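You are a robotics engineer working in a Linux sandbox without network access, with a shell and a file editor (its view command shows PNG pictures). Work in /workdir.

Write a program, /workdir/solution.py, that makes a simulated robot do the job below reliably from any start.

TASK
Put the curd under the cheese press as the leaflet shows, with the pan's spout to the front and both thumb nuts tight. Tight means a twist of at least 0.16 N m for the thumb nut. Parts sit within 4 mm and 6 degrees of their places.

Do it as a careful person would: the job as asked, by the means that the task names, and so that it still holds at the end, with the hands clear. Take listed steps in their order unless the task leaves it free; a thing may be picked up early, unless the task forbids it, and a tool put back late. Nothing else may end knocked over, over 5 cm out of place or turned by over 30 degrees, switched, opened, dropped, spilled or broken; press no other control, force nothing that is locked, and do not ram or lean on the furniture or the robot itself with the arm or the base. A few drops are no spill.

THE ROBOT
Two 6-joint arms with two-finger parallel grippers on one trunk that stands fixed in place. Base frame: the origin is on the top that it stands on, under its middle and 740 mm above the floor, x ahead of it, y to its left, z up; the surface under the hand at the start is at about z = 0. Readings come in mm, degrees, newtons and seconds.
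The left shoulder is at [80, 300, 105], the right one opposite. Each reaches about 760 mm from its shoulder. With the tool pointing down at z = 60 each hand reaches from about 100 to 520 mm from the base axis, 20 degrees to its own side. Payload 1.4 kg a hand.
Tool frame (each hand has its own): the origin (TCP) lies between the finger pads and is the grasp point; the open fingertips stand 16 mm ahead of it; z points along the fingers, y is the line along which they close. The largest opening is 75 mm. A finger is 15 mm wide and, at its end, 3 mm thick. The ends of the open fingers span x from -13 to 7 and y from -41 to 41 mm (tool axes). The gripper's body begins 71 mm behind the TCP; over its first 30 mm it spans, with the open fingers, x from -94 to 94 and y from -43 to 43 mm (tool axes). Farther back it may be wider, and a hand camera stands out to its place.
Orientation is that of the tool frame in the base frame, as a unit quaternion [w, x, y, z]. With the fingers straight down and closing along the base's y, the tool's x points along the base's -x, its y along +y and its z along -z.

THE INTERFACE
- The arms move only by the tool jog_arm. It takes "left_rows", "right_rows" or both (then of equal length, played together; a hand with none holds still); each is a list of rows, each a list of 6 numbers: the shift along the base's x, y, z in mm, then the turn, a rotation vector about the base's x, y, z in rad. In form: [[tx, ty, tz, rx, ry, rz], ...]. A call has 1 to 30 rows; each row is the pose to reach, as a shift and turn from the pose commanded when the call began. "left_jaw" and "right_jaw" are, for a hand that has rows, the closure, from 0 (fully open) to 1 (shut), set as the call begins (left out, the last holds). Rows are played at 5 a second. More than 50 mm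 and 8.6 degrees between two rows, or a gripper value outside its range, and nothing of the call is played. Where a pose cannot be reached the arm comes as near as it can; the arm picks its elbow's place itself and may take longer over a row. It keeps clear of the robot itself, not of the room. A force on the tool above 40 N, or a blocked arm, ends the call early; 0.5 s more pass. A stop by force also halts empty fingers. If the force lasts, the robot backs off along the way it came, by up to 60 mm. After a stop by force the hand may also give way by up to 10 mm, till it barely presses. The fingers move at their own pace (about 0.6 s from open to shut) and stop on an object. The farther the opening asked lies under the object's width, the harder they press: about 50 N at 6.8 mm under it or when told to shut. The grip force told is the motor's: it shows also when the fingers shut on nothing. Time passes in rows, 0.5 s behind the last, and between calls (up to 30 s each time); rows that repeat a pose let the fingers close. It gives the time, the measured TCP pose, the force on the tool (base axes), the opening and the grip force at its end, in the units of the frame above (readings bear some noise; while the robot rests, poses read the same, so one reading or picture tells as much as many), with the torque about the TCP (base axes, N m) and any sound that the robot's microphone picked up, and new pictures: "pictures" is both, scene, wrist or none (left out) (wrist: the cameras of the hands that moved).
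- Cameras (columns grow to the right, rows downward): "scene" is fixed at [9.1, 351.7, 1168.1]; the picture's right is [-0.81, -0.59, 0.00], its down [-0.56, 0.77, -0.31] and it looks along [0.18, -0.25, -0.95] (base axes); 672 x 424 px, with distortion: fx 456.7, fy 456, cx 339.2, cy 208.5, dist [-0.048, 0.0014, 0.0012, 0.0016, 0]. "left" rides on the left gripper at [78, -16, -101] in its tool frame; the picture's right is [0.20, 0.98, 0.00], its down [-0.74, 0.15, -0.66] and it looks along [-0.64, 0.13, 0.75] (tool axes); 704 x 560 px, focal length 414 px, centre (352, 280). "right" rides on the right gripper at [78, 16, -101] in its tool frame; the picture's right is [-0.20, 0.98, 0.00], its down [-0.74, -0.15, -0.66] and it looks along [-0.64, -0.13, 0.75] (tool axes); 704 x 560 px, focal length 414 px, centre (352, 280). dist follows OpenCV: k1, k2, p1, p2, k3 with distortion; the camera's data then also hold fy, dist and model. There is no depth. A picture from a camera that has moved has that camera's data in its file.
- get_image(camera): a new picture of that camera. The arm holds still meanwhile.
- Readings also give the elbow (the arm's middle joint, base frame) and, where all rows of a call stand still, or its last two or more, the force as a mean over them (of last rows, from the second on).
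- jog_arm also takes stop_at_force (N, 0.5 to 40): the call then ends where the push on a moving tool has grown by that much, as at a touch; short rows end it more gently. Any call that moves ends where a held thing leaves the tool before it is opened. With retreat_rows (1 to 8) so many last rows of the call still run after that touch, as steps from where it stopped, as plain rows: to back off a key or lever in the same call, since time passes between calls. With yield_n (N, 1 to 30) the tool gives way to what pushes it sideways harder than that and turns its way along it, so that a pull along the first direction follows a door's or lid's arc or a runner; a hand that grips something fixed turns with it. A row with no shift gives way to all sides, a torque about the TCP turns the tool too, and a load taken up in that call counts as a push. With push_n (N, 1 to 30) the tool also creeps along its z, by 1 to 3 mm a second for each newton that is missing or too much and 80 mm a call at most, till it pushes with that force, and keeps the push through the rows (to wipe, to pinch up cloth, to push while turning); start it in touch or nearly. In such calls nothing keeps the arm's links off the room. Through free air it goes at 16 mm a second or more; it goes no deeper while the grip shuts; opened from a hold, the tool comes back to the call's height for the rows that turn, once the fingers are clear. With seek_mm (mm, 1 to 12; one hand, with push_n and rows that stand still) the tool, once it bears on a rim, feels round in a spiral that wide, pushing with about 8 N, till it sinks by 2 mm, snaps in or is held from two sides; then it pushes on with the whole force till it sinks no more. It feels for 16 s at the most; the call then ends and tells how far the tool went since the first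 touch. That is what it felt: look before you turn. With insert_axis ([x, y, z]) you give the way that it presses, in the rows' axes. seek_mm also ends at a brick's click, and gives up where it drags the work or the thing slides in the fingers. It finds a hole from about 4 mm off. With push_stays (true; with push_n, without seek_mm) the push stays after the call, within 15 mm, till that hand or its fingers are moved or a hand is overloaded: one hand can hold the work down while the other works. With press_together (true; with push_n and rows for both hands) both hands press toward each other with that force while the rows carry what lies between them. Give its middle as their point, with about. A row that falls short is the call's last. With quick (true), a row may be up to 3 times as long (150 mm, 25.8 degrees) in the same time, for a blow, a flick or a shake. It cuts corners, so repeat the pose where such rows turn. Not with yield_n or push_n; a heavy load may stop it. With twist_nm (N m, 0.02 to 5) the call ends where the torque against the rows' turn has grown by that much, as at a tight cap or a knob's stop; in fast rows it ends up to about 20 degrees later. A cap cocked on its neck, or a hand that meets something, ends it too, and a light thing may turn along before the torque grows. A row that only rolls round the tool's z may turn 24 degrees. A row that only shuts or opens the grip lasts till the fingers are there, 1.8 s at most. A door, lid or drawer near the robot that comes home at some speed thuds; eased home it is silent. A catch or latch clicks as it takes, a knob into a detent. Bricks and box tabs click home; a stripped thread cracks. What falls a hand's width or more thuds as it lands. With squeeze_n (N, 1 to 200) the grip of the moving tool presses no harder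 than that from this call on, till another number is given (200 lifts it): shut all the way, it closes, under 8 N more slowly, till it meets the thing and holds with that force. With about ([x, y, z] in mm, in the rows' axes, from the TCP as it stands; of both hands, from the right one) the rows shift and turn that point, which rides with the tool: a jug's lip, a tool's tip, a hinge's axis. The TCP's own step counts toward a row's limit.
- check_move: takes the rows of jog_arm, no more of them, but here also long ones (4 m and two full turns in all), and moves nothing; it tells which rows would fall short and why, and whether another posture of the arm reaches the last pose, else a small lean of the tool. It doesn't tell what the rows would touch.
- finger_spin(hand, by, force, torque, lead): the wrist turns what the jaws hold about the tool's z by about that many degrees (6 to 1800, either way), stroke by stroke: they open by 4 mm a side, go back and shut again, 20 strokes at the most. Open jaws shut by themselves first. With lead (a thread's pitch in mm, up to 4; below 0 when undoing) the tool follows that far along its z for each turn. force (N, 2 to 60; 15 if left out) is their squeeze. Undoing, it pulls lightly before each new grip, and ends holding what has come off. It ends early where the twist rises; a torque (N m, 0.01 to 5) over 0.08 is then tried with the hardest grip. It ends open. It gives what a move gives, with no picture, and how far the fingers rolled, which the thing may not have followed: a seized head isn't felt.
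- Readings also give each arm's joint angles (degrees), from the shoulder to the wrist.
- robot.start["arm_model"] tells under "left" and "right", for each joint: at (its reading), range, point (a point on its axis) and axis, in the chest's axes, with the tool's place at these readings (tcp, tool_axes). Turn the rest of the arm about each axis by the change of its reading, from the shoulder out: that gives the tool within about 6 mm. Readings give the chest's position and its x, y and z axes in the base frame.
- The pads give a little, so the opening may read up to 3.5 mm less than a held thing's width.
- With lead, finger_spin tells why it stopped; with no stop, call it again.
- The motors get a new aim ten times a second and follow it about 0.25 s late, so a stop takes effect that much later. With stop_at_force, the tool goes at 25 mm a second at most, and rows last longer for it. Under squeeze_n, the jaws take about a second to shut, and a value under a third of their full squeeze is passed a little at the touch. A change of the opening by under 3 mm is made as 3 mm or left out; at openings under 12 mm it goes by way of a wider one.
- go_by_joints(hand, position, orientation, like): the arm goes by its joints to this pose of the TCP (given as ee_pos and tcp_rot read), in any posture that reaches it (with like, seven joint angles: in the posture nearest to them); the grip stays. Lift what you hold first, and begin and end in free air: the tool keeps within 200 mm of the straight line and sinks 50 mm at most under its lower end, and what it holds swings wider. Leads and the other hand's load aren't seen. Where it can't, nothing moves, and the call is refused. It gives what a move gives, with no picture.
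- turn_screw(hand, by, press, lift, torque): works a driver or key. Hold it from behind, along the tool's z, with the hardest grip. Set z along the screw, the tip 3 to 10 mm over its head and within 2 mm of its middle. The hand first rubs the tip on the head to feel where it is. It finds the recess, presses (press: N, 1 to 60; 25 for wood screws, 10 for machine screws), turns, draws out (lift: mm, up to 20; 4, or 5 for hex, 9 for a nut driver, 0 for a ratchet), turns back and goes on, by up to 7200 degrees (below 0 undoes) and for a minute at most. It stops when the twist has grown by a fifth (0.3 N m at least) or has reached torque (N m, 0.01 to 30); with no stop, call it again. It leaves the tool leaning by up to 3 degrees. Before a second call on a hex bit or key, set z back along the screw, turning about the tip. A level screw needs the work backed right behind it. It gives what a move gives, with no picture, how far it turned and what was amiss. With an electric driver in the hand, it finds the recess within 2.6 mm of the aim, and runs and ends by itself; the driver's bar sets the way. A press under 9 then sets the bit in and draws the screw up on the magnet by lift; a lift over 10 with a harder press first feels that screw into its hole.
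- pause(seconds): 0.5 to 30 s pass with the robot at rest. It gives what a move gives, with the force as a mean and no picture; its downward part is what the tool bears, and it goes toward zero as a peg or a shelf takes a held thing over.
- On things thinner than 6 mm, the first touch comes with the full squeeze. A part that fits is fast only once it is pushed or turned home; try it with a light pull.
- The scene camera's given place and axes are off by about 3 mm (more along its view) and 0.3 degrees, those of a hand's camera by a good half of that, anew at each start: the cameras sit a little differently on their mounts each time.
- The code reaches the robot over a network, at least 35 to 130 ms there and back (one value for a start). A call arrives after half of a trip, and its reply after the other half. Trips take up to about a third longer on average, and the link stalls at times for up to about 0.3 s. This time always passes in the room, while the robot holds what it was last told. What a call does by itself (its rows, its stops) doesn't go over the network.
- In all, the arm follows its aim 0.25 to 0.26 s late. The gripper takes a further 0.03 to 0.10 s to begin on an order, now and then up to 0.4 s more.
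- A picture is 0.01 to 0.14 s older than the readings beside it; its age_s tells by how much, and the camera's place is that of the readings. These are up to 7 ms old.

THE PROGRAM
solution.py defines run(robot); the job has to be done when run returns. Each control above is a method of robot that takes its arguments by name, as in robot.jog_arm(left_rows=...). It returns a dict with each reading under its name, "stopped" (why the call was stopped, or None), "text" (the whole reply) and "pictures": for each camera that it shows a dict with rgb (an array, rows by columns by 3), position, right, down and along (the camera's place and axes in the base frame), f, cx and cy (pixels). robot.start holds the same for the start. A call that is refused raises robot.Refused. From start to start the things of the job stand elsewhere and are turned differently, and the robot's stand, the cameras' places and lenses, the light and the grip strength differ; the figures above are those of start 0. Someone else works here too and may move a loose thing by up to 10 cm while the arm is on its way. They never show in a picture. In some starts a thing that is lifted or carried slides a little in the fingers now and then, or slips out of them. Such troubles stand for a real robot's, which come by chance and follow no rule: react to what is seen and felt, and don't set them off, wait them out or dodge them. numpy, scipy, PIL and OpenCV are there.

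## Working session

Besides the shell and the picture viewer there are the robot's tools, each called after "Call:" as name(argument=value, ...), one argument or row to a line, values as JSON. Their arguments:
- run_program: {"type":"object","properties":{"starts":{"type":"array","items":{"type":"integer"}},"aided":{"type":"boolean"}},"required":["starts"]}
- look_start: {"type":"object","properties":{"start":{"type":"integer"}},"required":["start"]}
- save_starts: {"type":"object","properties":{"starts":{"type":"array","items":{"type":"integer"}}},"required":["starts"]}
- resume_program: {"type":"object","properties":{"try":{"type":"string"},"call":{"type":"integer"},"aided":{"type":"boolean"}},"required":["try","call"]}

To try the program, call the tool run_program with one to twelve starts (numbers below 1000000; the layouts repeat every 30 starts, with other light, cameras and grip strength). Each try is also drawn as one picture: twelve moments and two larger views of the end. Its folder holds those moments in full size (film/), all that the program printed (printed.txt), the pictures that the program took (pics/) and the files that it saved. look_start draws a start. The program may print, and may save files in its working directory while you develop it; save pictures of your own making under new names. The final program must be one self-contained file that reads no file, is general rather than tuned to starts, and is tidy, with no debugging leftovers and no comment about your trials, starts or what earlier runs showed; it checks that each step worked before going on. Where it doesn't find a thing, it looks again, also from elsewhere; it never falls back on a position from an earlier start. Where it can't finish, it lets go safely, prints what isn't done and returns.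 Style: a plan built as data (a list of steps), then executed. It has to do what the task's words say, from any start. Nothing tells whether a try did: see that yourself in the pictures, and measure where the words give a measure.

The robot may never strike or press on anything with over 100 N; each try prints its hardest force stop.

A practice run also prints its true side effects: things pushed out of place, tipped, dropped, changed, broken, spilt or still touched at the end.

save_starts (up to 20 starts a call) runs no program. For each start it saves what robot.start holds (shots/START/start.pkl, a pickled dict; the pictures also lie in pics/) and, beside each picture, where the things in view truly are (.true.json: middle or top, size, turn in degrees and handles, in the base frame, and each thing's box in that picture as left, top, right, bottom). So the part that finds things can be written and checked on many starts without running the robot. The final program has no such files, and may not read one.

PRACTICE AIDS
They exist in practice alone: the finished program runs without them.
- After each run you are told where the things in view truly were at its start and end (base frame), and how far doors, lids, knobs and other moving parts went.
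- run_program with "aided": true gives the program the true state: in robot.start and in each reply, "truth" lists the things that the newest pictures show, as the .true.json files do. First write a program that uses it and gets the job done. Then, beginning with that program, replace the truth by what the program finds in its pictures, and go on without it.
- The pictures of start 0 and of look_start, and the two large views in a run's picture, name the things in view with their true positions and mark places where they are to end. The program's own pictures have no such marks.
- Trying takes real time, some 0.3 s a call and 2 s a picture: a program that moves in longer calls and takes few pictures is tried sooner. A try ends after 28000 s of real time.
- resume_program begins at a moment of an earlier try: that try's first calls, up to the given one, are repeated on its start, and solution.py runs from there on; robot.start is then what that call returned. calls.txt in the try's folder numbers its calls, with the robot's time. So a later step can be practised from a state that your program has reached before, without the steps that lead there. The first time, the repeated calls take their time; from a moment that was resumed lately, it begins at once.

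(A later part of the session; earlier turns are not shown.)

View /workdir/dev/v.png

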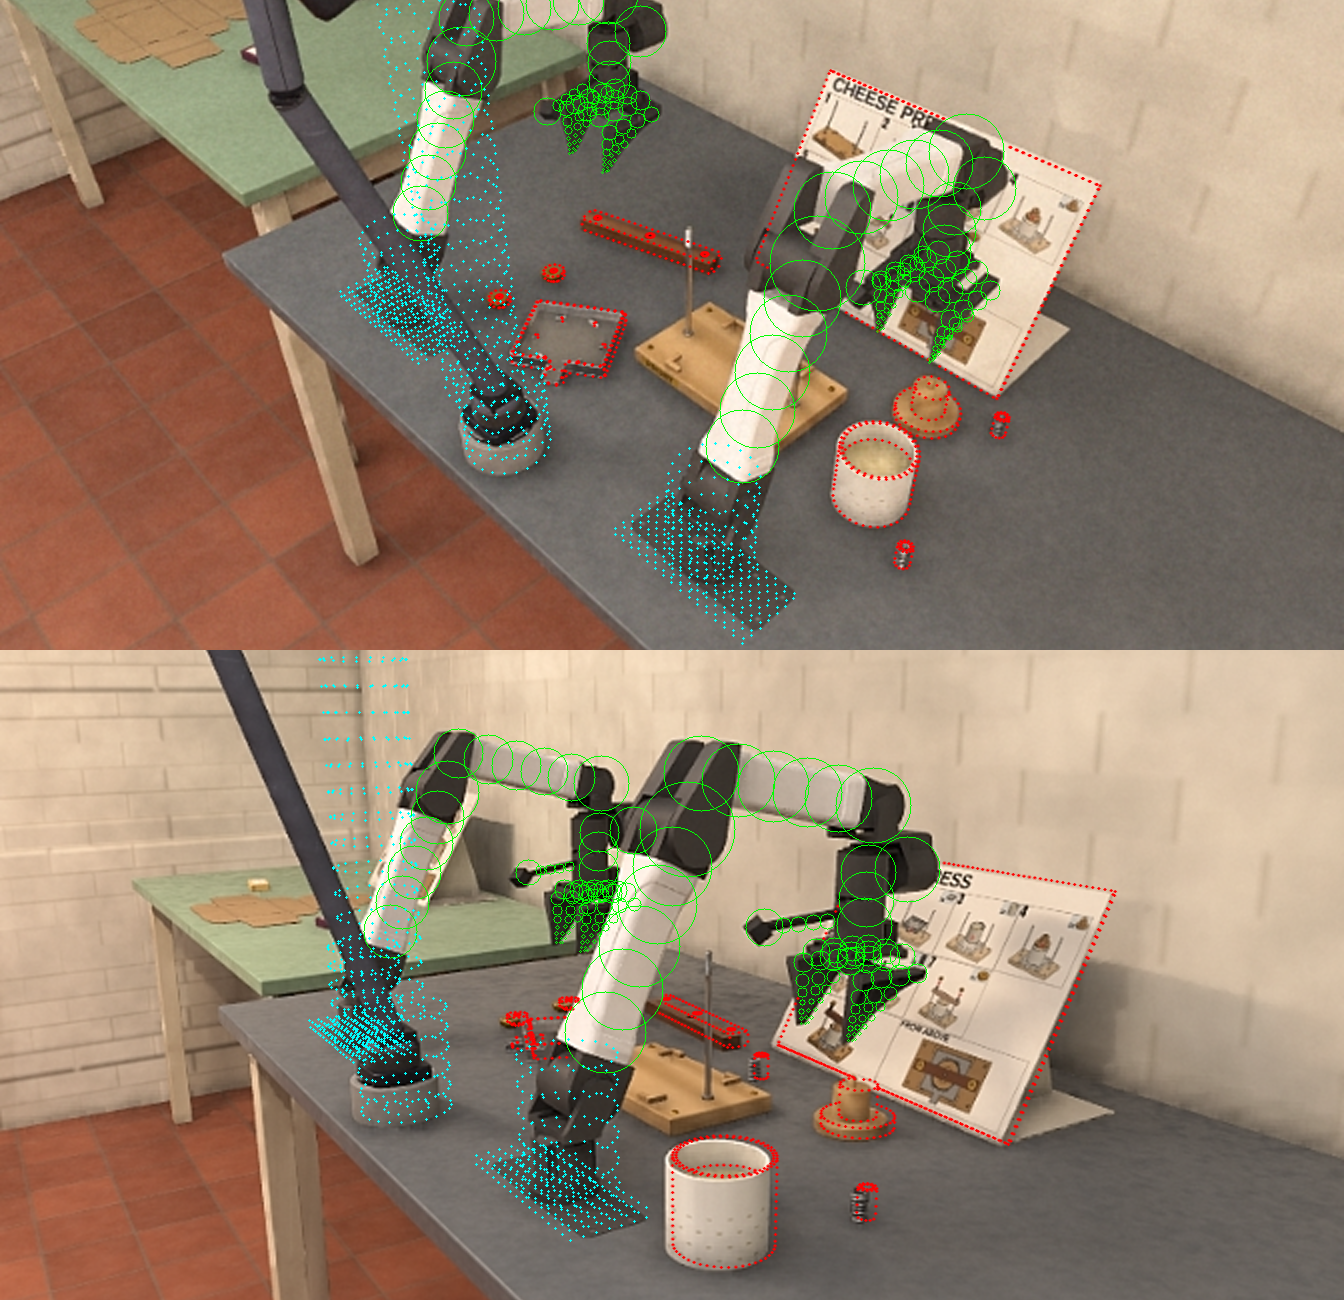

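```bash
cd /workdir; ls; ls dev dev/src runs; wc -l dev/src/*; cat dev/lib.py
```

```text
dev
pics
runs
shots
solution.py
start0
dev:
Ms.pkl
Ms2.pkl
base.py
kin.py
lib.py
m0.png
m1.png
m2.png
m3.png
m4.png
mont.py
src
survey.py
t1.py
t10.py
t2.py
t3.py
t4.py
t5.py
t6.py
t7.py
t8.py
t9.py
v.png
v2.png
vis0.py
vis1.py

dev/src:
a_geom.py
b_parts.py
c_arm.py
d_vision.py

runs:
002_start1
004_start0
005_start0
006_start0
007_start0
008_start0
  234 dev/src/a_geom.py
  102 dev/src/b_parts.py
  143 dev/src/c_arm.py
  213 dev/src/d_vision.py
  692 total
import glob, pickle, json, sys, time
for _f in sorted(glob.glob('/workdir/dev/src/*.py')): exec(compile(open(_f).read(),_f,'exec'))
np.set_printoptions(precision=2,suppress=True,linewidth=200)
def draw(v,things,im=None,z=2,col=(0,0,255),occ=None):
    if im is None: im=cv2.resize(v.rgb[...,::-1],None,fx=z,fy=z,interpolation=cv2.INTER_CUBIC)
    for t in things:
        for u in v.edges_of(t,things if occ is None else occ)[1]:
            cv2.circle(im,tuple(np.round(((u+.5)*z-.5)*8).astype(int)),7,col,-1,cv2.LINE_AA,3)
    return im
def true_pose(t):
    k=t['name'].split()[-1]; x,y,_=t['centre']; a=t['yaw']*DEG; z=t['foot_top_z'][0]
    if k=='pan': return k,upright([x,y,z,a+np.pi/2])@shift(13)
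    if k in('bar','leaflet'): return k,upright([x,y,z,a+np.pi/2])
    return k,upright([x,y,z,0])
def truth(s):
    out={}
    for c in ('scene','left','right'):
        for t in json.load(open(f'/workdir/shots/{s%30}/pics/000_{c}.true.json'))['things']: out[t['name'],tuple(t['centre'])]=Thing(*true_pose(t))
    return list(out.values())
def start_view(s):
    d=pickle.load(open(f'/workdir/shots/{s}/start.pkl','rb')); arms=[Arm(h) for h in SIDES]
    for a in arms: a.read(d)
    return View(d['pictures']['scene'],None,np.vstack([a.cover() for a in arms]))
```

```bash
cd /workdir; cat dev/src/a_geom.py dev/src/b_parts.py
```

```text
"""Assemble the cheese press: pan, mould, follower, cross bar, two springs, two thumb nuts.

The parts are found in the scene picture and measured by fitting their outlines to the hand
cameras' pictures. The press is fixed, so it also serves to calibrate both arms.
Lengths are in mm and angles in radians; poses are 4 x 4 matrices.
"""
from functools import cached_property

import cv2
import numpy as np
from numpy.linalg import inv, norm
from scipy.optimize import least_squares
from scipy.sparse.csgraph import dijkstra
from scipy.spatial.transform import Rotation

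DEG = np.pi / 180
RNG = np.random.default_rng(0)


class Trouble(Exception):
    """An action did not work out; the step it belongs to may be tried again."""


# ---------------------------------------------------------------- geometry

def unit(v):
    return v / np.maximum(norm(v, axis=-1, keepdims=True), 1e-9)


def wrap(angle):
    return (angle + np.pi) % (2 * np.pi) - np.pi


def turn(axis, angle):
    """Poses that turn about the x (0), y (1) or z (2) axis."""
    T = np.tile(np.eye(4), np.shape(angle) + (1, 1))
    i, j = (axis + 1) % 3, (axis + 2) % 3
    T[..., i, i] = T[..., j, j] = np.cos(angle)
    T[..., j, i] = np.sin(angle)
    T[..., i, j] = -np.sin(angle)
    return T


def shift(x=0.0, y=0.0, z=0.0):
    p = np.stack(np.broadcast_arrays(x, y, z), -1)
    T = np.tile(np.eye(4), p.shape[:-1] + (1, 1))
    T[..., :3, 3] = p
    return T


def upright(state):
    """Poses of (x, y, z, yaw)."""
    x, y, z, yaw = np.moveaxis(np.asarray(state, float), -1, 0)
    return shift(x, y, z) @ turn(2, yaw)


def state_of(T):
    return np.r_[T[:3, 3], np.arctan2(T[1, 0] - T[0, 1], T[0, 0] + T[1, 1])]


def twist(x):
    """Poses of (shift, rotation vector)."""
    x = np.asarray(x, float)
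    T = shift(*np.moveaxis(x[..., :3], -1, 0))
    R = Rotation.from_rotvec(x[..., 3:].reshape(-1, 3)).as_matrix()
    T[..., :3, :3] = R.reshape(x.shape[:-1] + (3, 3))
    return T


def untwist(T):
    r = Rotation.from_matrix(T[..., :3, :3].reshape(-1, 3, 3)).as_rotvec()
    return np.concatenate([T[..., :3, 3], r.reshape(T.shape[:-2] + (3,))], -1)


def carry_over(T):
    """The matrix that turns small motions of the frame T into those of the frame it is given in."""
    return untwist(T @ twist(1e-5 * np.eye(6)) @ inv(T)).T / 1e-5


def step_between(A, B):
    """Shift and turn from pose A to pose B, in the base's axes."""
    step = untwist(B @ inv(A))
    step[..., :3] = B[..., :3, 3] - A[..., :3, 3]
    return step


def stepped(T, step):
    S = twist(step)
    out = S @ T
    out[..., :3, 3] = T[..., :3, 3] + S[..., :3, 3]
    return out


def moved(T, points):
    return points @ np.swapaxes(T[..., :3, :3], -1, -2) + T[..., None, :3, 3]


def lean_of(T):
    return np.arccos(np.clip(T[2, 2], -1, 1))


def spread(mm, degrees):
    """Covariance of a pose from its standard deviations."""
    return np.diag(np.r_[np.broadcast_to(mm, 3), np.broadcast_to(degrees, 3) * DEG] ** 2)


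def spaced(length, step, least=1):
    n = max(least, int(length / step))
    return (np.arange(n) + 0.5) / n


def ball_hits(balls, eye, points):
    """Which of the points lie behind one of the balls (x, y, z, radius)."""
    rays = points - eye
    length = norm(rays, axis=1)[:, None]
    centres = balls[:, :3] - eye
    along = rays @ centres.T / length
    miss = (centres ** 2).sum(1) - along ** 2
    return ((miss < balls[:, 3] ** 2) & (along > 0) & (along < length)).any(1)


class Box:
    """A block with rounded edges; `axes` names the edge directions that show in pictures."""

    def __init__(self, x, y, z, bevel=0.0, frame=np.eye(4), axes=(0, 1, 2)):
        span = np.sort(np.array([x, y, z], float), axis=1)
        self.frame = frame @ shift(*span.mean(1))
        self.back = inv(self.frame)
        self.half = (span[:, 1] - span[:, 0]) / 2
        self.bevel, self.axes = bevel, axes

    def outline(self, eye, step):
        eye, I = moved(self.back, eye[None])[0], np.eye(3)
        for a in self.axes:
            b, c = (a + 1) % 3, (a + 2) % 3
            along = (2 * spaced(2 * self.half[a], step) - 1)[:, None] * I[a] * self.half[a]
            for u, v in ((I[b], I[c]), (I[b], -I[c]), (-I[b], I[c]), (-I[b], -I[c])):
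                facing = int(eye @ u > self.half[b]) + int(eye @ v > self.half[c])
                if not facing:
                    continue
                core = (u + v) * (self.half - self.bevel)
                out = unit(u + v)
                if facing == 1:
                    side = unit(np.cross(I[a], eye - core))
                    out = side * np.sign(side @ out)
                points = moved(self.frame, along + core + out * self.bevel)
                yield points, np.tile(self.frame[:3, a], (len(points), 1))

    def hides(self, eye, points, end):
        start = moved(self.back, eye[None])
        rays = moved(self.back, points) - start + 1e-9
        half = self.half - 0.35 - 0.6 * self.bevel
        a, b = (-half - start) / rays, (half - start) / rays
        return np.minimum(a, b).max(1).clip(0) < np.minimum(np.maximum(a, b).min(1), end)

    def distance(self, points):
        d = abs(moved(self.back, points)) - self.half
        return norm(d.clip(0), axis=-1) + d.max(-1).clip(None, 0)

    def fill(self, step):
        axes = [np.linspace(-h, h, int(2 * h / step) + 2) for h in self.half]
        return moved(self.frame, np.stack(np.meshgrid(*axes), -1).reshape(-1, 3))


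class Cylinder:
    """An upright cylinder or tube; of no height, it is a ring drawn on a face."""

    def __init__(self, radius, z, at=(0, 0), bore=0.0, bevel=0.0, rims=(0, 1), sides=True):
        self.radius, self.z, self.bore, self.bevel = radius, z, bore, bevel
        self.centre = np.array([*at, 0.0])
        self.flat = z[0] == z[1]
        self.rims, self.sides = ((1,), False) if self.flat else (rims, sides)

    def outline(self, eye, step):
        eye, up = eye - self.centre, np.array([0, 0, 1.0])
        a = 2 * np.pi * spaced(2 * np.pi * self.radius, step, 12)
        radial = np.c_[np.cos(a), np.sin(a), 0 * a]
        tangent = np.cross(up, radial)
        for rim in self.rims:
            face = up * (2 * rim - 1)
            core = radial * (self.radius - self.bevel) + up * self.z[rim] - face * self.bevel
            wall, lid = ((eye - core) * radial).sum(1) > 0, (eye - core) @ face > 0
            out, side = unit(radial + face), unit(np.cross(tangent, eye - core))
            side *= np.sign((side * out).sum(1))[:, None]
            points = core + np.where((wall != lid)[:, None], side, out) * self.bevel
            shown = lid if self.flat else wall | lid
            yield points[shown] + self.centre, tangent[shown]
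            if self.bore and lid.all():
                yield radial * self.bore + up * self.z[rim] + self.centre, tangent
        away = np.hypot(eye[0], eye[1])
        if self.sides and away > 1.5 * self.radius:
            height = self.z[1] - self.z[0]
            z = (self.z[0] + height * spaced(height, step))[:, None] * up
            for sign in (-1, 1):
                a = np.arctan2(eye[1], eye[0]) + sign * np.arccos(self.radius / away)
                foot = self.centre + self.radius * np.array([np.cos(a), np.sin(a), 0])
                yield foot + z, np.tile(up, (len(z), 1))

    def hides(self, eye, points, end):
        if self.flat:
            return np.zeros(len(points), bool)
        start, rays = eye - self.centre, points - eye + 1e-9
        a, b = (rays[:, :2] ** 2).sum(1), rays[:, :2] @ start[:2]

        def crossing(radius):
            root = np.sqrt((b * b - a * (start[:2] @ start[:2] - radius ** 2)).clip(0))
            return (-b - root) / a, (-b + root) / a

        skin = 0.35 + 0.6 * self.bevel
        ends = (np.array([[self.z[0] + skin], [self.z[1] - skin]]) - start[2]) / rays[:, 2]
        enter, leave = crossing(self.radius - skin)
        enter = np.maximum(ends.min(0), enter).clip(0)
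        leave = np.minimum(np.minimum(ends.max(0), leave), end)
        hit = enter < leave
        if self.bore:
            first, last = crossing(self.bore + 0.35)
            hit &= (enter < first) | (last < leave)
        return hit

    def distance(self, points):
        p = points - self.centre
        r = np.hypot(p[..., 0], p[..., 1])
        side = np.maximum(r - self.radius, self.bore - r) if self.bore else r - self.radius
        lid = np.maximum(self.z[0] - p[..., 2], p[..., 2] - self.z[1])
        return np.hypot(side.clip(0), lid.clip(0)) + np.maximum(side, lid).clip(None, 0)

    def fill(self, step):
        a = 2 * np.pi * spaced(2 * np.pi * self.radius, step, 8)
        ring = np.c_[np.cos(a), np.sin(a), 0 * a] * self.radius
        levels = np.linspace(*self.z, int((self.z[1] - self.z[0]) / (2 * step)) + 2)
        foot = np.vstack([ring[::2] / 2, [0, 0, 0]]) + [0, 0, self.z[0]]
        return np.vstack([foot] + [ring + [0, 0, z] for z in levels]) + self.centre


# ---------------------------------------------------------------- the things
# Each has its origin under its middle. Assembled, all share the press's axes: the rods stand
# on the y axis and the front is toward -x.

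ROD_Y, ROD_TOP, THREAD_FOOT = 95.0, 196.5, 168.0
DECK, PAN_FLOOR, CURD_TOP, MOULD_RIM, BOSS_TOP = 20.0, 2.0, 55.0, 82.0, 48.0
BAR_HEIGHT, SPRING_HEIGHT, NUT_HEIGHT = 20.0, 30.0, 14.0
SIGNS = (1, -1)


def press_solids():
    solids = [Box((-72, 72), (-125, 125), (0, DECK), 1.2)]
    for s in SIGNS:
        at = (0, s * ROD_Y)
        solids += [Cylinder(6.5, (DECK, DECK + 5), at, rims=(), sides=False),
                   Cylinder(4, (DECK + 6, THREAD_FOOT), at, rims=()),
                   Cylinder(4, (THREAD_FOOT, ROD_TOP), at, bevel=0.8)]
        for t in SIGNS:
            z = (DECK, DECK + 6.5)
            solids += [Cylinder(4.5, (DECK + 0.5,) * 2, (t * 56, s * 110)),
                       Box((t * 59, t * 66.5), (s * 47, s * 65), z, 0.7, axes=(0, 1)),
                       Box((t * 41, t * 66.5), (s * 65, s * 72), z, 0.7, axes=(0, 1))]
    return solids


def pan_solids():
    solids = [Box((-58, 58), (-64, 64), (0, PAN_FLOOR), axes=()),
              Box((-84, -58), (-11, 11), (0, PAN_FLOOR), axes=(1,)),
              Box((56, 58), (-64, 64), (0, 20), axes=(1, 2))]
    for s in SIGNS:
        solids += [Box((-58, 58), (s * 62, s * 64), (0, 20), axes=(0,)),
                   Box((-58, -56), (s * 11, s * 64), (0, 20), axes=(1, 2)),
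                   Box((-84, -58), (s * 11, s * 13), (0, 9), axes=(0,))]
    for k in range(6):
        lug = turn(2, (30 + 60 * k) * DEG)
        solids.append(Box((46.5, 49.5), (-7, 7), (PAN_FLOOR, 7), frame=lug, axes=(1,)))
    return solids


def leaflet_solids():
    board = shift(-96, 0, 0) @ turn(1, 28 * DEG)
    return [Box((0, 3), (-210, 210), (0, 300), frame=board),
            Box((-90, 96), (-200, 200), (0, 4), axes=())]


SOLIDS = {
    "press": press_solids(),
    "leaflet": leaflet_solids(),
    "pan": pan_solids(),
    "mould": [Cylinder(45, (0, MOULD_RIM), bore=42), Cylinder(41.6, (2, CURD_TOP), rims=(1,), sides=False)],
    "follower": [Cylinder(41, (0, 12)), Cylinder(21, (12, BOSS_TOP)), Cylinder(5, (BOSS_TOP, 60), rims=())],
    "bar": [Box((-15, 15), (-115, 115), (0, BAR_HEIGHT))]
           + [Cylinder(r, (BAR_HEIGHT,) * 2, (0, y)) for r, y in ((4.6, ROD_Y), (5.6, 0), (4.6, -ROD_Y))],
    "spring": [Cylinder(8.6, (0, SPRING_HEIGHT), bore=5.6, bevel=1.2)],
    "nut": [Cylinder(14.8, (5, NUT_HEIGHT), bore=4), Cylinder(8.6, (0, 5), rims=(0,))],
}
HULLS = {
    "press": Box((-72, 72), (-125, 125), (0, DECK)),
    "leaflet": SOLIDS["leaflet"][0],
    "pan": Box((-58, 58), (-64, 64), (0, 20)),
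    "mould": Cylinder(45, (0, MOULD_RIM)),
    "follower": Cylinder(41, (0, 12)),
    "bar": Box((-15, 15), (-115, 115), (0, BAR_HEIGHT)),
    "spring": Cylinder(9, (0, SPRING_HEIGHT)),
    "nut": Cylinder(15, (0, NUT_HEIGHT)),
}
ROUND = ("mould", "follower", "spring", "nut")


class Thing:
    """A thing and where it is: in the base frame or, while `holder` has it, in that tool's."""

    def __init__(self, kind, pose):
        self.kind, self.pose, self.solids = kind, pose, SOLIDS[kind]
        self.holder = None
        self.mounted = False
        self.body = np.vstack([s.fill(14) for s in self.solids])
        self.size = norm(self.body, axis=1).max()

    @property
    def world(self):
        return self.holder.tool @ self.pose if self.holder else self.pose

    def outline(self, eye, step):
        """Points and directions of the edges that face an eye, all in the thing's own frame."""
        pieces = [piece for s in self.solids for piece in s.outline(eye, step)]
        points, tangents = (np.vstack(column) for column in zip(*pieces))
        shown = ~self.hides(eye, points)
        return points[shown], tangents[shown]

    def hides(self, eye, points):
        end = 1 - 1 / norm(points - eye, axis=1)
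        return np.any([s.hides(eye, points, end) for s in self.solids], axis=0)

    def distance(self, points):
        local = moved(inv(self.world), points.reshape(-1, 3))
        d = norm(local, axis=1) - self.size
        near = d < 90
        d[near] = np.min([s.distance(local[near]) for s in self.solids], axis=0)
        return d.reshape(points.shape[:-1])
```

```bash
cd /workdir; cat dev/src/c_arm.py dev/src/d_vision.py
```

```text
# ---------------------------------------------------------------- the arms

SIDES = {"left": 1, "right": -1}
UPPER_ARM, FOREARM, FOREARM_BEND, WRIST = 264.0, 252.2, 13.77 * DEG, 74.0
WRIST_TO_TCP = shift(44, 0, 166.3)
JOINT_RANGE = np.array([[-148, 173], [-88, 118], [2, 175], [-88, 88], [2, 178], [-118, 118]]) * DEG
JOINT_REACH = np.array([400, 400, 350, 240, 170, 110])
MAX_OPENING = 75.0
LEFT_CAMERA = np.array([[0.2030, -0.7388, -0.6426, 77.7], [0.9792, 0.1529, 0.1334, -16.1],
                        [-0.0003, -0.6564, 0.7544, -101.25], [0, 0, 0, 1]])
# A finger as rows of balls: height along the tool's z, thickness, places along its x.
FINGER_BALLS = [(14, 3.5, (-5, 0, 6)), (8, 5, (-10, -2, 6)), (0, 7, (-16, -5, 5)), (-10, 9, (-24, -10, 4)),
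                (-22, 13, (-34, -16, 3)), (-36, 18, (-46, -22, 2)), (-56, 25, (-82, -54, -27, 0))]
HAND_BALLS = np.array([(x, y, -72, 16) for x in (-80, -54, -27, 0) for y in (-28, 0, 28)]
                      + [(-44, 0, z, 33) for z in (-105, -135, -165)]
                      + [(10, -3, -112, 9), (28, -6, -111, 9), (46, -10, -110, 9), (64, -13, -109, 9),
                         (87, -17, -108, 21)], float)
ROBOT_FIXTURES = [Cylinder(52, (0, 120), (5, 0)), Cylinder(45, (120, 900), (-15, 0))] + [
    solid for s in SIGNS for solid in (Cylinder(48, (0, 135), (60, s * 300)),
                                       Box((5, 85), (s * 200, s * 400), (0, 10)))]
# What an arm's readings leave out: joint offsets, sag per N m, and the camera's seat on its mount.
ERROR_MEAN = np.r_[np.zeros(6), np.array([0.05, 0.08, 0.15, 0.1]) * DEG, np.zeros(6)]
ERROR_SPREAD = np.r_[np.array([1, 1, 1.2, 2, 2, 3]) * DEG, np.array([0.08, 0.1, 0.2, 0.2]) * DEG,
                     np.full(3, 1.2), np.full(3, 0.2 * DEG)]


def tool_pointing(yaw, tilt):
    """Fingers down, then tilted away from the camera, toward the direction `yaw`."""
    return turn(2, yaw) @ turn(1, np.pi - tilt)


def hand_balls(side, opening):
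    fingers = [(x, s * (opening + thick) / 2, z, thick / 2)
               for z, thick, row in FINGER_BALLS for x in row for s in SIGNS]
    return np.vstack([fingers, HAND_BALLS * [1, side, 1, 1]])


class Arm:
    """One arm's kinematics, its calibration and its last readings."""

    def __init__(self, hand):
        self.hand, self.side = hand, SIDES[hand]
        self.root = shift(60, 300 * self.side, 105)
        self.mount = np.diag([1, self.side, 1, 1]) @ LEFT_CAMERA @ np.diag([self.side, 1, 1, 1])
        self.error = ERROR_MEAN.copy()
        self.fix = np.eye(4)
        self.load = None
        self.command = self.reading = self.q = self.opening = self.force = self.torque = None

    def read(self, reply):
        w, *xyz = reply[self.hand + "_tcp_rot"]
        self.reading = twist(np.r_[reply[self.hand + "_ee_pos"], Rotation.from_quat([*xyz, w]).as_rotvec()])
        self.q = self.solve(self.reading)
        if np.isnan(self.q).any():
            self.q = np.delete(reply[self.hand + "_joint angles"], 2) * DEG
        self.opening = reply[self.hand + "_opening"]
        self.force = np.array(reply[self.hand + "_ft_force"])
        self.torque = np.array(reply[self.hand + "_wrist_torque"])

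    def chain(self, q):
        """Frames of the shoulder, elbow, forearm's end, wrist and tool."""
        q = np.moveaxis(np.asarray(q), -1, 0)
        shoulder = self.root @ turn(2, -self.side * q[0]) @ shift(20) @ turn(1, q[1])
        elbow = shoulder @ shift(z=UPPER_ARM) @ turn(1, q[2] - FOREARM_BEND)
        end = elbow @ shift(z=FOREARM) @ turn(1, q[3] + FOREARM_BEND)
        wrist = end @ shift(z=WRIST)
        tool = wrist @ turn(0, -self.side * (q[4] - np.pi / 2)) @ turn(2, -self.side * q[5]) @ WRIST_TO_TCP
        return shoulder, elbow, end, wrist, tool

    def solve(self, T):
        """Joint angles of tool poses; NaN where out of reach."""
        w = (inv(self.root) @ T @ inv(WRIST_TO_TCP))[..., :3, 3]
        swing = np.arctan2(w[..., 1], w[..., 0])
        M = turn(2, -swing) @ T
        pitch = np.arctan2(M[..., 0, 2], M[..., 2, 2]) % (2 * np.pi)
        r = np.hypot(w[..., 0], w[..., 1]) - 20 - WRIST * np.sin(pitch)
        z = w[..., 2] - WRIST * np.cos(pitch)
        cosine = (r * r + z * z - UPPER_ARM ** 2 - FOREARM ** 2) / (2 * UPPER_ARM * FOREARM)
        bend = np.arccos(np.where(abs(cosine) < 0.995, cosine, np.nan))
        lift = np.arctan2(r, z) - np.arctan2(FOREARM * np.sin(bend), UPPER_ARM + FOREARM * np.cos(bend))
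        return np.stack([-self.side * swing, lift, bend + FOREARM_BEND, pitch - lift - bend - FOREARM_BEND,
                         np.pi / 2 + self.side * np.arcsin(M[..., 1, 2].clip(-1, 1)),
                         -self.side * np.arctan2(M[..., 1, 0], M[..., 1, 1])], -1)

    def slack(self, q, error):
        """True joint angles less the read ones."""
        frames = self.chain(q)
        joints = [f[..., :3, 3] for f in frames[:4]]
        hand = (frames[4] @ shift(-34, 0, -96))[..., :3, 3]
        weights = [((joints[0] + joints[1]) / 2, 14), ((joints[1] + joints[2]) / 2, 10), (joints[3], 6), (hand, 8)]
        axes = [frames[0][..., :3, 1]] * 3 + [-self.side * frames[3][..., :3, 0]]
        slack = np.zeros(np.shape(q)) + error[:6]
        for j, axis in enumerate(axes):
            moment = sum(np.cross(p - joints[j], [0, 0, -newtons / 1000]) for p, newtons in weights[j:])
            slack[..., j + 1] += error[6 + j] * (moment * axis).sum(-1)
        return slack

    def model(self, q, error):
        return self.chain(q + self.slack(q, error))[4]

    def lens(self, error):
        return self.mount @ twist(error[10:])

    def tool_at(self, q):
        return self.model(q, self.error) @ self.fix

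    def joints_for(self, T):
        """The readings at which the tool truly has these poses."""
        q = self.solve(T @ inv(self.fix))
        return q - self.slack(q - self.error[:6], self.error)

    @property
    def tool(self):
        return self.tool_at(self.q)

    @staticmethod
    def room(q):
        """How far the joints are from their ends."""
        return np.nan_to_num(np.minimum(q - JOINT_RANGE[:, 0], JOINT_RANGE[:, 1] - q).min(-1), nan=-1.0)

    def balls(self, q, opening):
        """Balls (x, y, z, radius) that cover the hand, the forearm and the upper arm."""
        shoulder, elbow, end, wrist, tool = self.chain(q + self.slack(q, self.error))
        covers = [(tool @ self.fix, hand_balls(self.side, opening)),
                  (wrist, [(-62, 0, 0, 40), (0, 0, -WRIST, 44)]),
                  (elbow, [(-58 + 0.23 * z, 0, z, 38) for z in (20, 65, 110, 155, 200)] + [(0, 0, 0, 48)]),
                  (shoulder, [(0, 0, z, 40) for z in (50, 95, 140, 185, 225)])]
        groups = []
        for frame, local in covers:
            local = np.array(local, float)
            centres = moved(frame, local[:, :3])
            groups.append(np.concatenate([centres, np.broadcast_to(local[:, 3:], centres[..., :1].shape)], -1))
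        return groups

    def cover(self):
        return np.vstack(self.balls(self.q, self.opening))


def ball_gap(a, b):
    return (norm(a[..., :, None, :3] - b[..., None, :, :3], axis=-1)
            - a[..., :, None, 3] - b[..., None, :, 3]).min((-1, -2))


# ---------------------------------------------------------------- pictures

# The fingers in the left camera's picture, turned half round: x, y when open, x, y when shut.
FINGER_OUTLINES = np.array([
    [[235, 326, 344, 347], [245, 325, 354, 346], [255, 301, 362, 322], [269, 108, 376, 115], [269, 0, 376, 0],
     [42, 0, 125, 0], [42, 56, 222, 66], [94, 150, 244, 177], [202, 273, 317, 293]],
    [[465, 367, 346, 347], [475, 367, 356, 347], [524, 316, 375, 295], [691, 199, 469, 177], [720, 160, 480, 136],
     [642, 45, 552, 132], [642, 0, 600, 0], [522, 0, 352, 0], [522, 77, 352, 110]]], float)
HAND_PICTURE, HAND_FOCAL = (560, 704), 413.5
CHANNELS = np.array([[1 / 3, 1 / 3, 1 / 3], [1, 0, -1], [-0.5, 1, -0.5]], np.float32)
DIRECTIONS = 8


def free_of_fingers(side, opening):
    rows, columns = HAND_PICTURE
    mask = np.zeros(HAND_PICTURE, np.uint8)
    share = opening / MAX_OPENING
    for finger in FINGER_OUTLINES:
        corners = [columns - 1, rows - 1] - (finger[:, :2] * share + finger[:, 2:] * (1 - share))
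        cv2.fillPoly(mask, [corners.round().astype(np.int32)], 1)
    mask[rows - 125:] = 1
    return cv2.dilate(mask, np.ones((15, 15), np.uint8))[:, ::side] == 0


def sample(image, pixels):
    flat = pixels.reshape(-1, 2).astype(np.float32)
    grid = np.vstack([flat, np.zeros((-len(flat) % 1024, 2), np.float32)]).reshape(-1, 1024, 2)
    values = cv2.remap(image, grid, None, cv2.INTER_LINEAR, borderMode=cv2.BORDER_REPLICATE)
    return values.reshape(-1, *image.shape[2:])[:len(flat)].reshape(pixels.shape[:-1] + image.shape[2:])


def look_up(image, pixels, *layer):
    u = (pixels[..., 0] + 0.5).astype(int).clip(0, image.shape[1] - 1)
    v = (pixels[..., 1] + 0.5).astype(int).clip(0, image.shape[0] - 1)
    return image[(v, u, *layer)]


class View:
    """A picture, the camera that took it and the robot's parts that may be in the way."""

    def __init__(self, picture, arm, blockers):
        self.rgb, self.arm, self.blockers = picture["rgb"], arm, blockers
        self.focal = np.array([picture["f"], picture.get("fy", picture["f"])])
        self.centre = np.array([picture["cx"], picture["cy"]]) - 0.5
        self.distortion = picture.get("dist")
        self.free = np.zeros(self.rgb.shape[:2], bool)
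        self.free[3:-3, 3:-3] = True
        self.fixed = np.c_[picture["right"], picture["down"], picture["along"], picture["position"]]
        self.fixed = twist(untwist(np.vstack([self.fixed, [0, 0, 0, 1]])))
        if arm:
            self.q = arm.q.copy()
            self.free &= free_of_fingers(arm.side, arm.opening)
        self.responses = {}

    @property
    def camera(self):
        return self.arm.tool_at(self.q) @ self.arm.lens(self.arm.error) if self.arm else self.fixed

    @cached_property
    def colours(self):
        """Brightness and two colour differences."""
        return cv2.GaussianBlur(self.rgb.astype(np.float32), (0, 0), 0.8) @ CHANNELS.T

    @cached_property
    def level(self):
        return cv2.GaussianBlur(self.colours[..., 0], (0, 0), 6) + 25

    def pixels(self, points):
        """Where points, given in the camera's frame, show."""
        p = points[..., :2] / np.maximum(points[..., 2:], 1)
        if self.distortion is not None:
            k1, k2, p1, p2, k3 = self.distortion
            x, y = p[..., 0], p[..., 1]
            r = np.minimum(x * x + y * y, 2)
            gain = 1 + r * (k1 + r * (k2 + r * k3))
            p = np.stack([x * gain + 2 * p1 * x * y + p2 * (r + 2 * x * x),
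                          y * gain + 2 * p2 * x * y + p1 * (r + 2 * y * y)], -1)
        return p * self.focal + self.centre

    def project(self, points):
        return self.pixels(moved(inv(self.camera), points))

    def sees(self, points, things):
        """Which points of the base frame are in the picture and not behind anything."""
        eye = self.camera[:3, 3]
        seen = look_up(self.free, self.project(points)) & ~ball_hits(self.blockers, eye, points)
        for thing in things:
            back = inv(thing.world)
            seen &= ~thing.hides(moved(back, eye[None])[0], moved(back, points))
        return seen

    def edges_of(self, thing, things=(), spacing=3.5, masked=True):
        """The thing's visible edge points, with their pixels and their normals in the picture."""
        relative = inv(self.camera) @ thing.world
        step = spacing * max(norm(relative[:3, 3]) - thing.size / 2, 80) / self.focal[0]
        points, tangents = thing.outline(inv(relative)[:3, 3], step)
        if masked:
            seen = self.sees(moved(thing.world, points), [t for t in things if t is not thing])
            points, tangents = points[seen], tangents[seen]
        pixels = self.pixels(moved(relative, points))
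        along = unit(self.pixels(moved(relative, points + 0.2 * tangents)) - pixels)
        return points, pixels, along[:, ::-1] * [1, -1]

    def crossings(self, pixels, normals, reach):
        """Offsets and strengths of the picture's edges along each normal."""
        offsets = np.arange(-reach - 1, reach + 1.01, 0.5)
        line = pixels[:, None] + normals[:, None] * offsets[:, None]
        sideways = (normals[:, ::-1] * [1, -1])[:, None]
        profile = sum(sample(self.colours, line + sideways * s) for s in (-1.2, 0, 1.2)) / 3
        slope = norm(profile[:, 2:] - profile[:, :-2], axis=-1) / look_up(self.level, pixels)[:, None]
        a, b, c = slope[:, :-2], slope[:, 1:-1], slope[:, 2:]
        peak = (b >= a) & (b > c) & (b > 0.02) & look_up(self.free, line[:, 2:-2])
        return offsets[2:-2] + 0.25 * (a - c) / np.minimum(a - 2 * b + c, -1e-6), np.where(peak, b, 0)

    def response(self, tolerance):
        """For each direction, how much of an edge there is within `tolerance` pixels."""
        if tolerance not in self.responses:
            gx, gy = (cv2.Sobel(self.colours, cv2.CV_32F, *d) / 8 for d in ((1, 0), (0, 1)))
            xx, yy, xy = (cv2.GaussianBlur((a * b).sum(2), (0, 0), 0.8) for a, b in ((gx, gx), (gy, gy), (gx, gy)))
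            strength = (np.sqrt(np.hypot(xx - yy, 2 * xy)) / self.level / 0.06 - 0.25).clip(0, 1) * self.free
            angle = np.arctan2(2 * xy, xx - yy) / 2
            disc = cv2.getStructuringElement(cv2.MORPH_ELLIPSE, (2 * (tolerance // 2) + 1,) * 2)
            layers = [cv2.dilate(strength * np.cos(angle - k * np.pi / DIRECTIONS) ** 12, disc)
                      for k in range(DIRECTIONS)]
            self.responses[tolerance] = cv2.GaussianBlur(np.dstack(layers), (0, 0), tolerance / 2)
        return self.responses[tolerance]

    def match(self, pixels, normals, tolerance):
        """Mean edge response of outlines; the part that is out of sight counts as a poor match."""
        layer = np.round(np.arctan2(normals[..., 1], normals[..., 0]) / np.pi * DIRECTIONS).astype(int)
        values = look_up(self.response(tolerance), pixels, layer % DIRECTIONS)
        return np.where(look_up(self.free, pixels), values, 0.2).mean(-1)


def search(view, thing, covariance, things=(), count=6000):
    """Move the thing to where, within its covariance, its outline matches the picture best."""
    points, pixels, normals = view.edges_of(thing, things, 6)
    if len(points) < 8:
        return
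    keep = RNG.permutation(len(points))[:160]
    points, normals = points[keep], normals[keep]
    relative = inv(view.camera) @ thing.world
    root = np.linalg.cholesky(covariance)
    draws = RNG.normal(size=(count, 6)) * 1.3
    for tolerance in (8, 4, 2, 1):
        shown = view.pixels(moved(relative @ twist(draws @ root.T), points))
        score = view.match(shown, normals, tolerance) - 0.002 * (draws ** 2).sum(1)
        best = draws[np.argsort(-score)[:30]]
        slopes = pixel_slopes(view, relative, points, normals) @ root
        scatter = inv(np.eye(6) * 4 + slopes.T @ slopes / len(points) / (0.35 * tolerance) ** 2 * 3)
        draws = np.repeat(best, 50, axis=0) + RNG.multivariate_normal(np.zeros(6), scatter, 1500)
    thing.pose = thing.pose @ twist(root @ best[0])


def pixel_slopes(view, relative, points, normals):
    """How far edge points move along their normals for each way that their thing can move."""
    probes = view.pixels(moved(relative @ twist(np.vstack([np.zeros(6), 1e-5 * np.eye(6)])), points))
    return ((probes[1:] - probes[0]) * normals).sum(-1).T / 1e-5


def fit(views, loose, known, reaches=(6, 4, 3, 2)):
    """Adjust things and arms so that the things' outlines lie on the pictures' edges.

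    `loose` maps each thing or arm that may be adjusted to its covariance and to the pose that it
    is expected at. The `known` things are outlined as well. Returns the share of each thing's
    outline that found an edge, and each adjusted pose's covariance.
    """
    def get(item):
        return item.fix if isinstance(item, Arm) else item.pose

    def put(item, pose):
        setattr(item, "fix" if isinstance(item, Arm) else "pose", pose)

    blocks = {item: slice(6 * k, 6 * k + 6) for k, item in enumerate(loose)}
    things = list(dict.fromkeys([t for t in loose if isinstance(t, Thing)] + list(known)))
    prior = np.zeros((6 * len(loose),) * 2)
    for item, (covariance, _) in loose.items():
        prior[blocks[item], blocks[item]] = inv(covariance)
    for reach in reaches:
        rows = []
        for view in views:
            for thing in things:
                points, pixels, normals = view.edges_of(thing, things)
                if len(points) < 4:
                    continue
                slopes = pixel_slopes(view, inv(view.camera) @ thing.world, points, normals)
                jacobian = np.zeros((len(points), len(prior)))
                if thing in loose:
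                    jacobian[:, blocks[thing]] += slopes
                for arm, sign in ((thing.holder, 1), (view.arm, -1)):
                    if arm in loose:
                        jacobian[:, blocks[arm]] += sign * slopes @ carry_over(inv(thing.world) @ arm.tool)
                rows.append((jacobian, *view.crossings(pixels, normals, reach), [thing] * len(points)))
        if not rows:
            return {thing: 0.0 for thing in things}, {item: c for item, (c, _) in loose.items()}
        jacobian, offsets, strengths, owners = (np.concatenate(column) for column in zip(*rows))
        drift = np.concatenate([untwist(inv(expected) @ get(item)) for item, (_, expected) in loose.items()])
        x, every = np.zeros(len(prior)), np.arange(len(jacobian))
        for width in np.linspace(reach / 2 + 0.5, 0.8, 6):
            nearness = 1 / (1 + ((offsets - (jacobian @ x)[:, None]) / width) ** 2)
            merit = (strengths / 0.12).clip(0, 1) * nearness
            pick = merit.argmax(1)
            weight = (merit * nearness)[every, pick]
            information = jacobian.T @ (jacobian * weight[:, None]) * 0.3 + prior
            x = np.linalg.solve(information, jacobian.T @ (weight * offsets[every, pick]) * 0.3 - prior @ drift)
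        for item, block in blocks.items():
            put(item, get(item) @ twist(x[block]))
    found = ((abs(offsets - (jacobian @ x)[:, None]) < 1.2) & (strengths > 0.035)).any(1)
    shares = {thing: found[owners == thing].sum() / max((owners == thing).sum(), 25) for thing in things}
    posterior = inv(information)
    return shares, {item: posterior[block, block] for item, block in blocks.items()}
```

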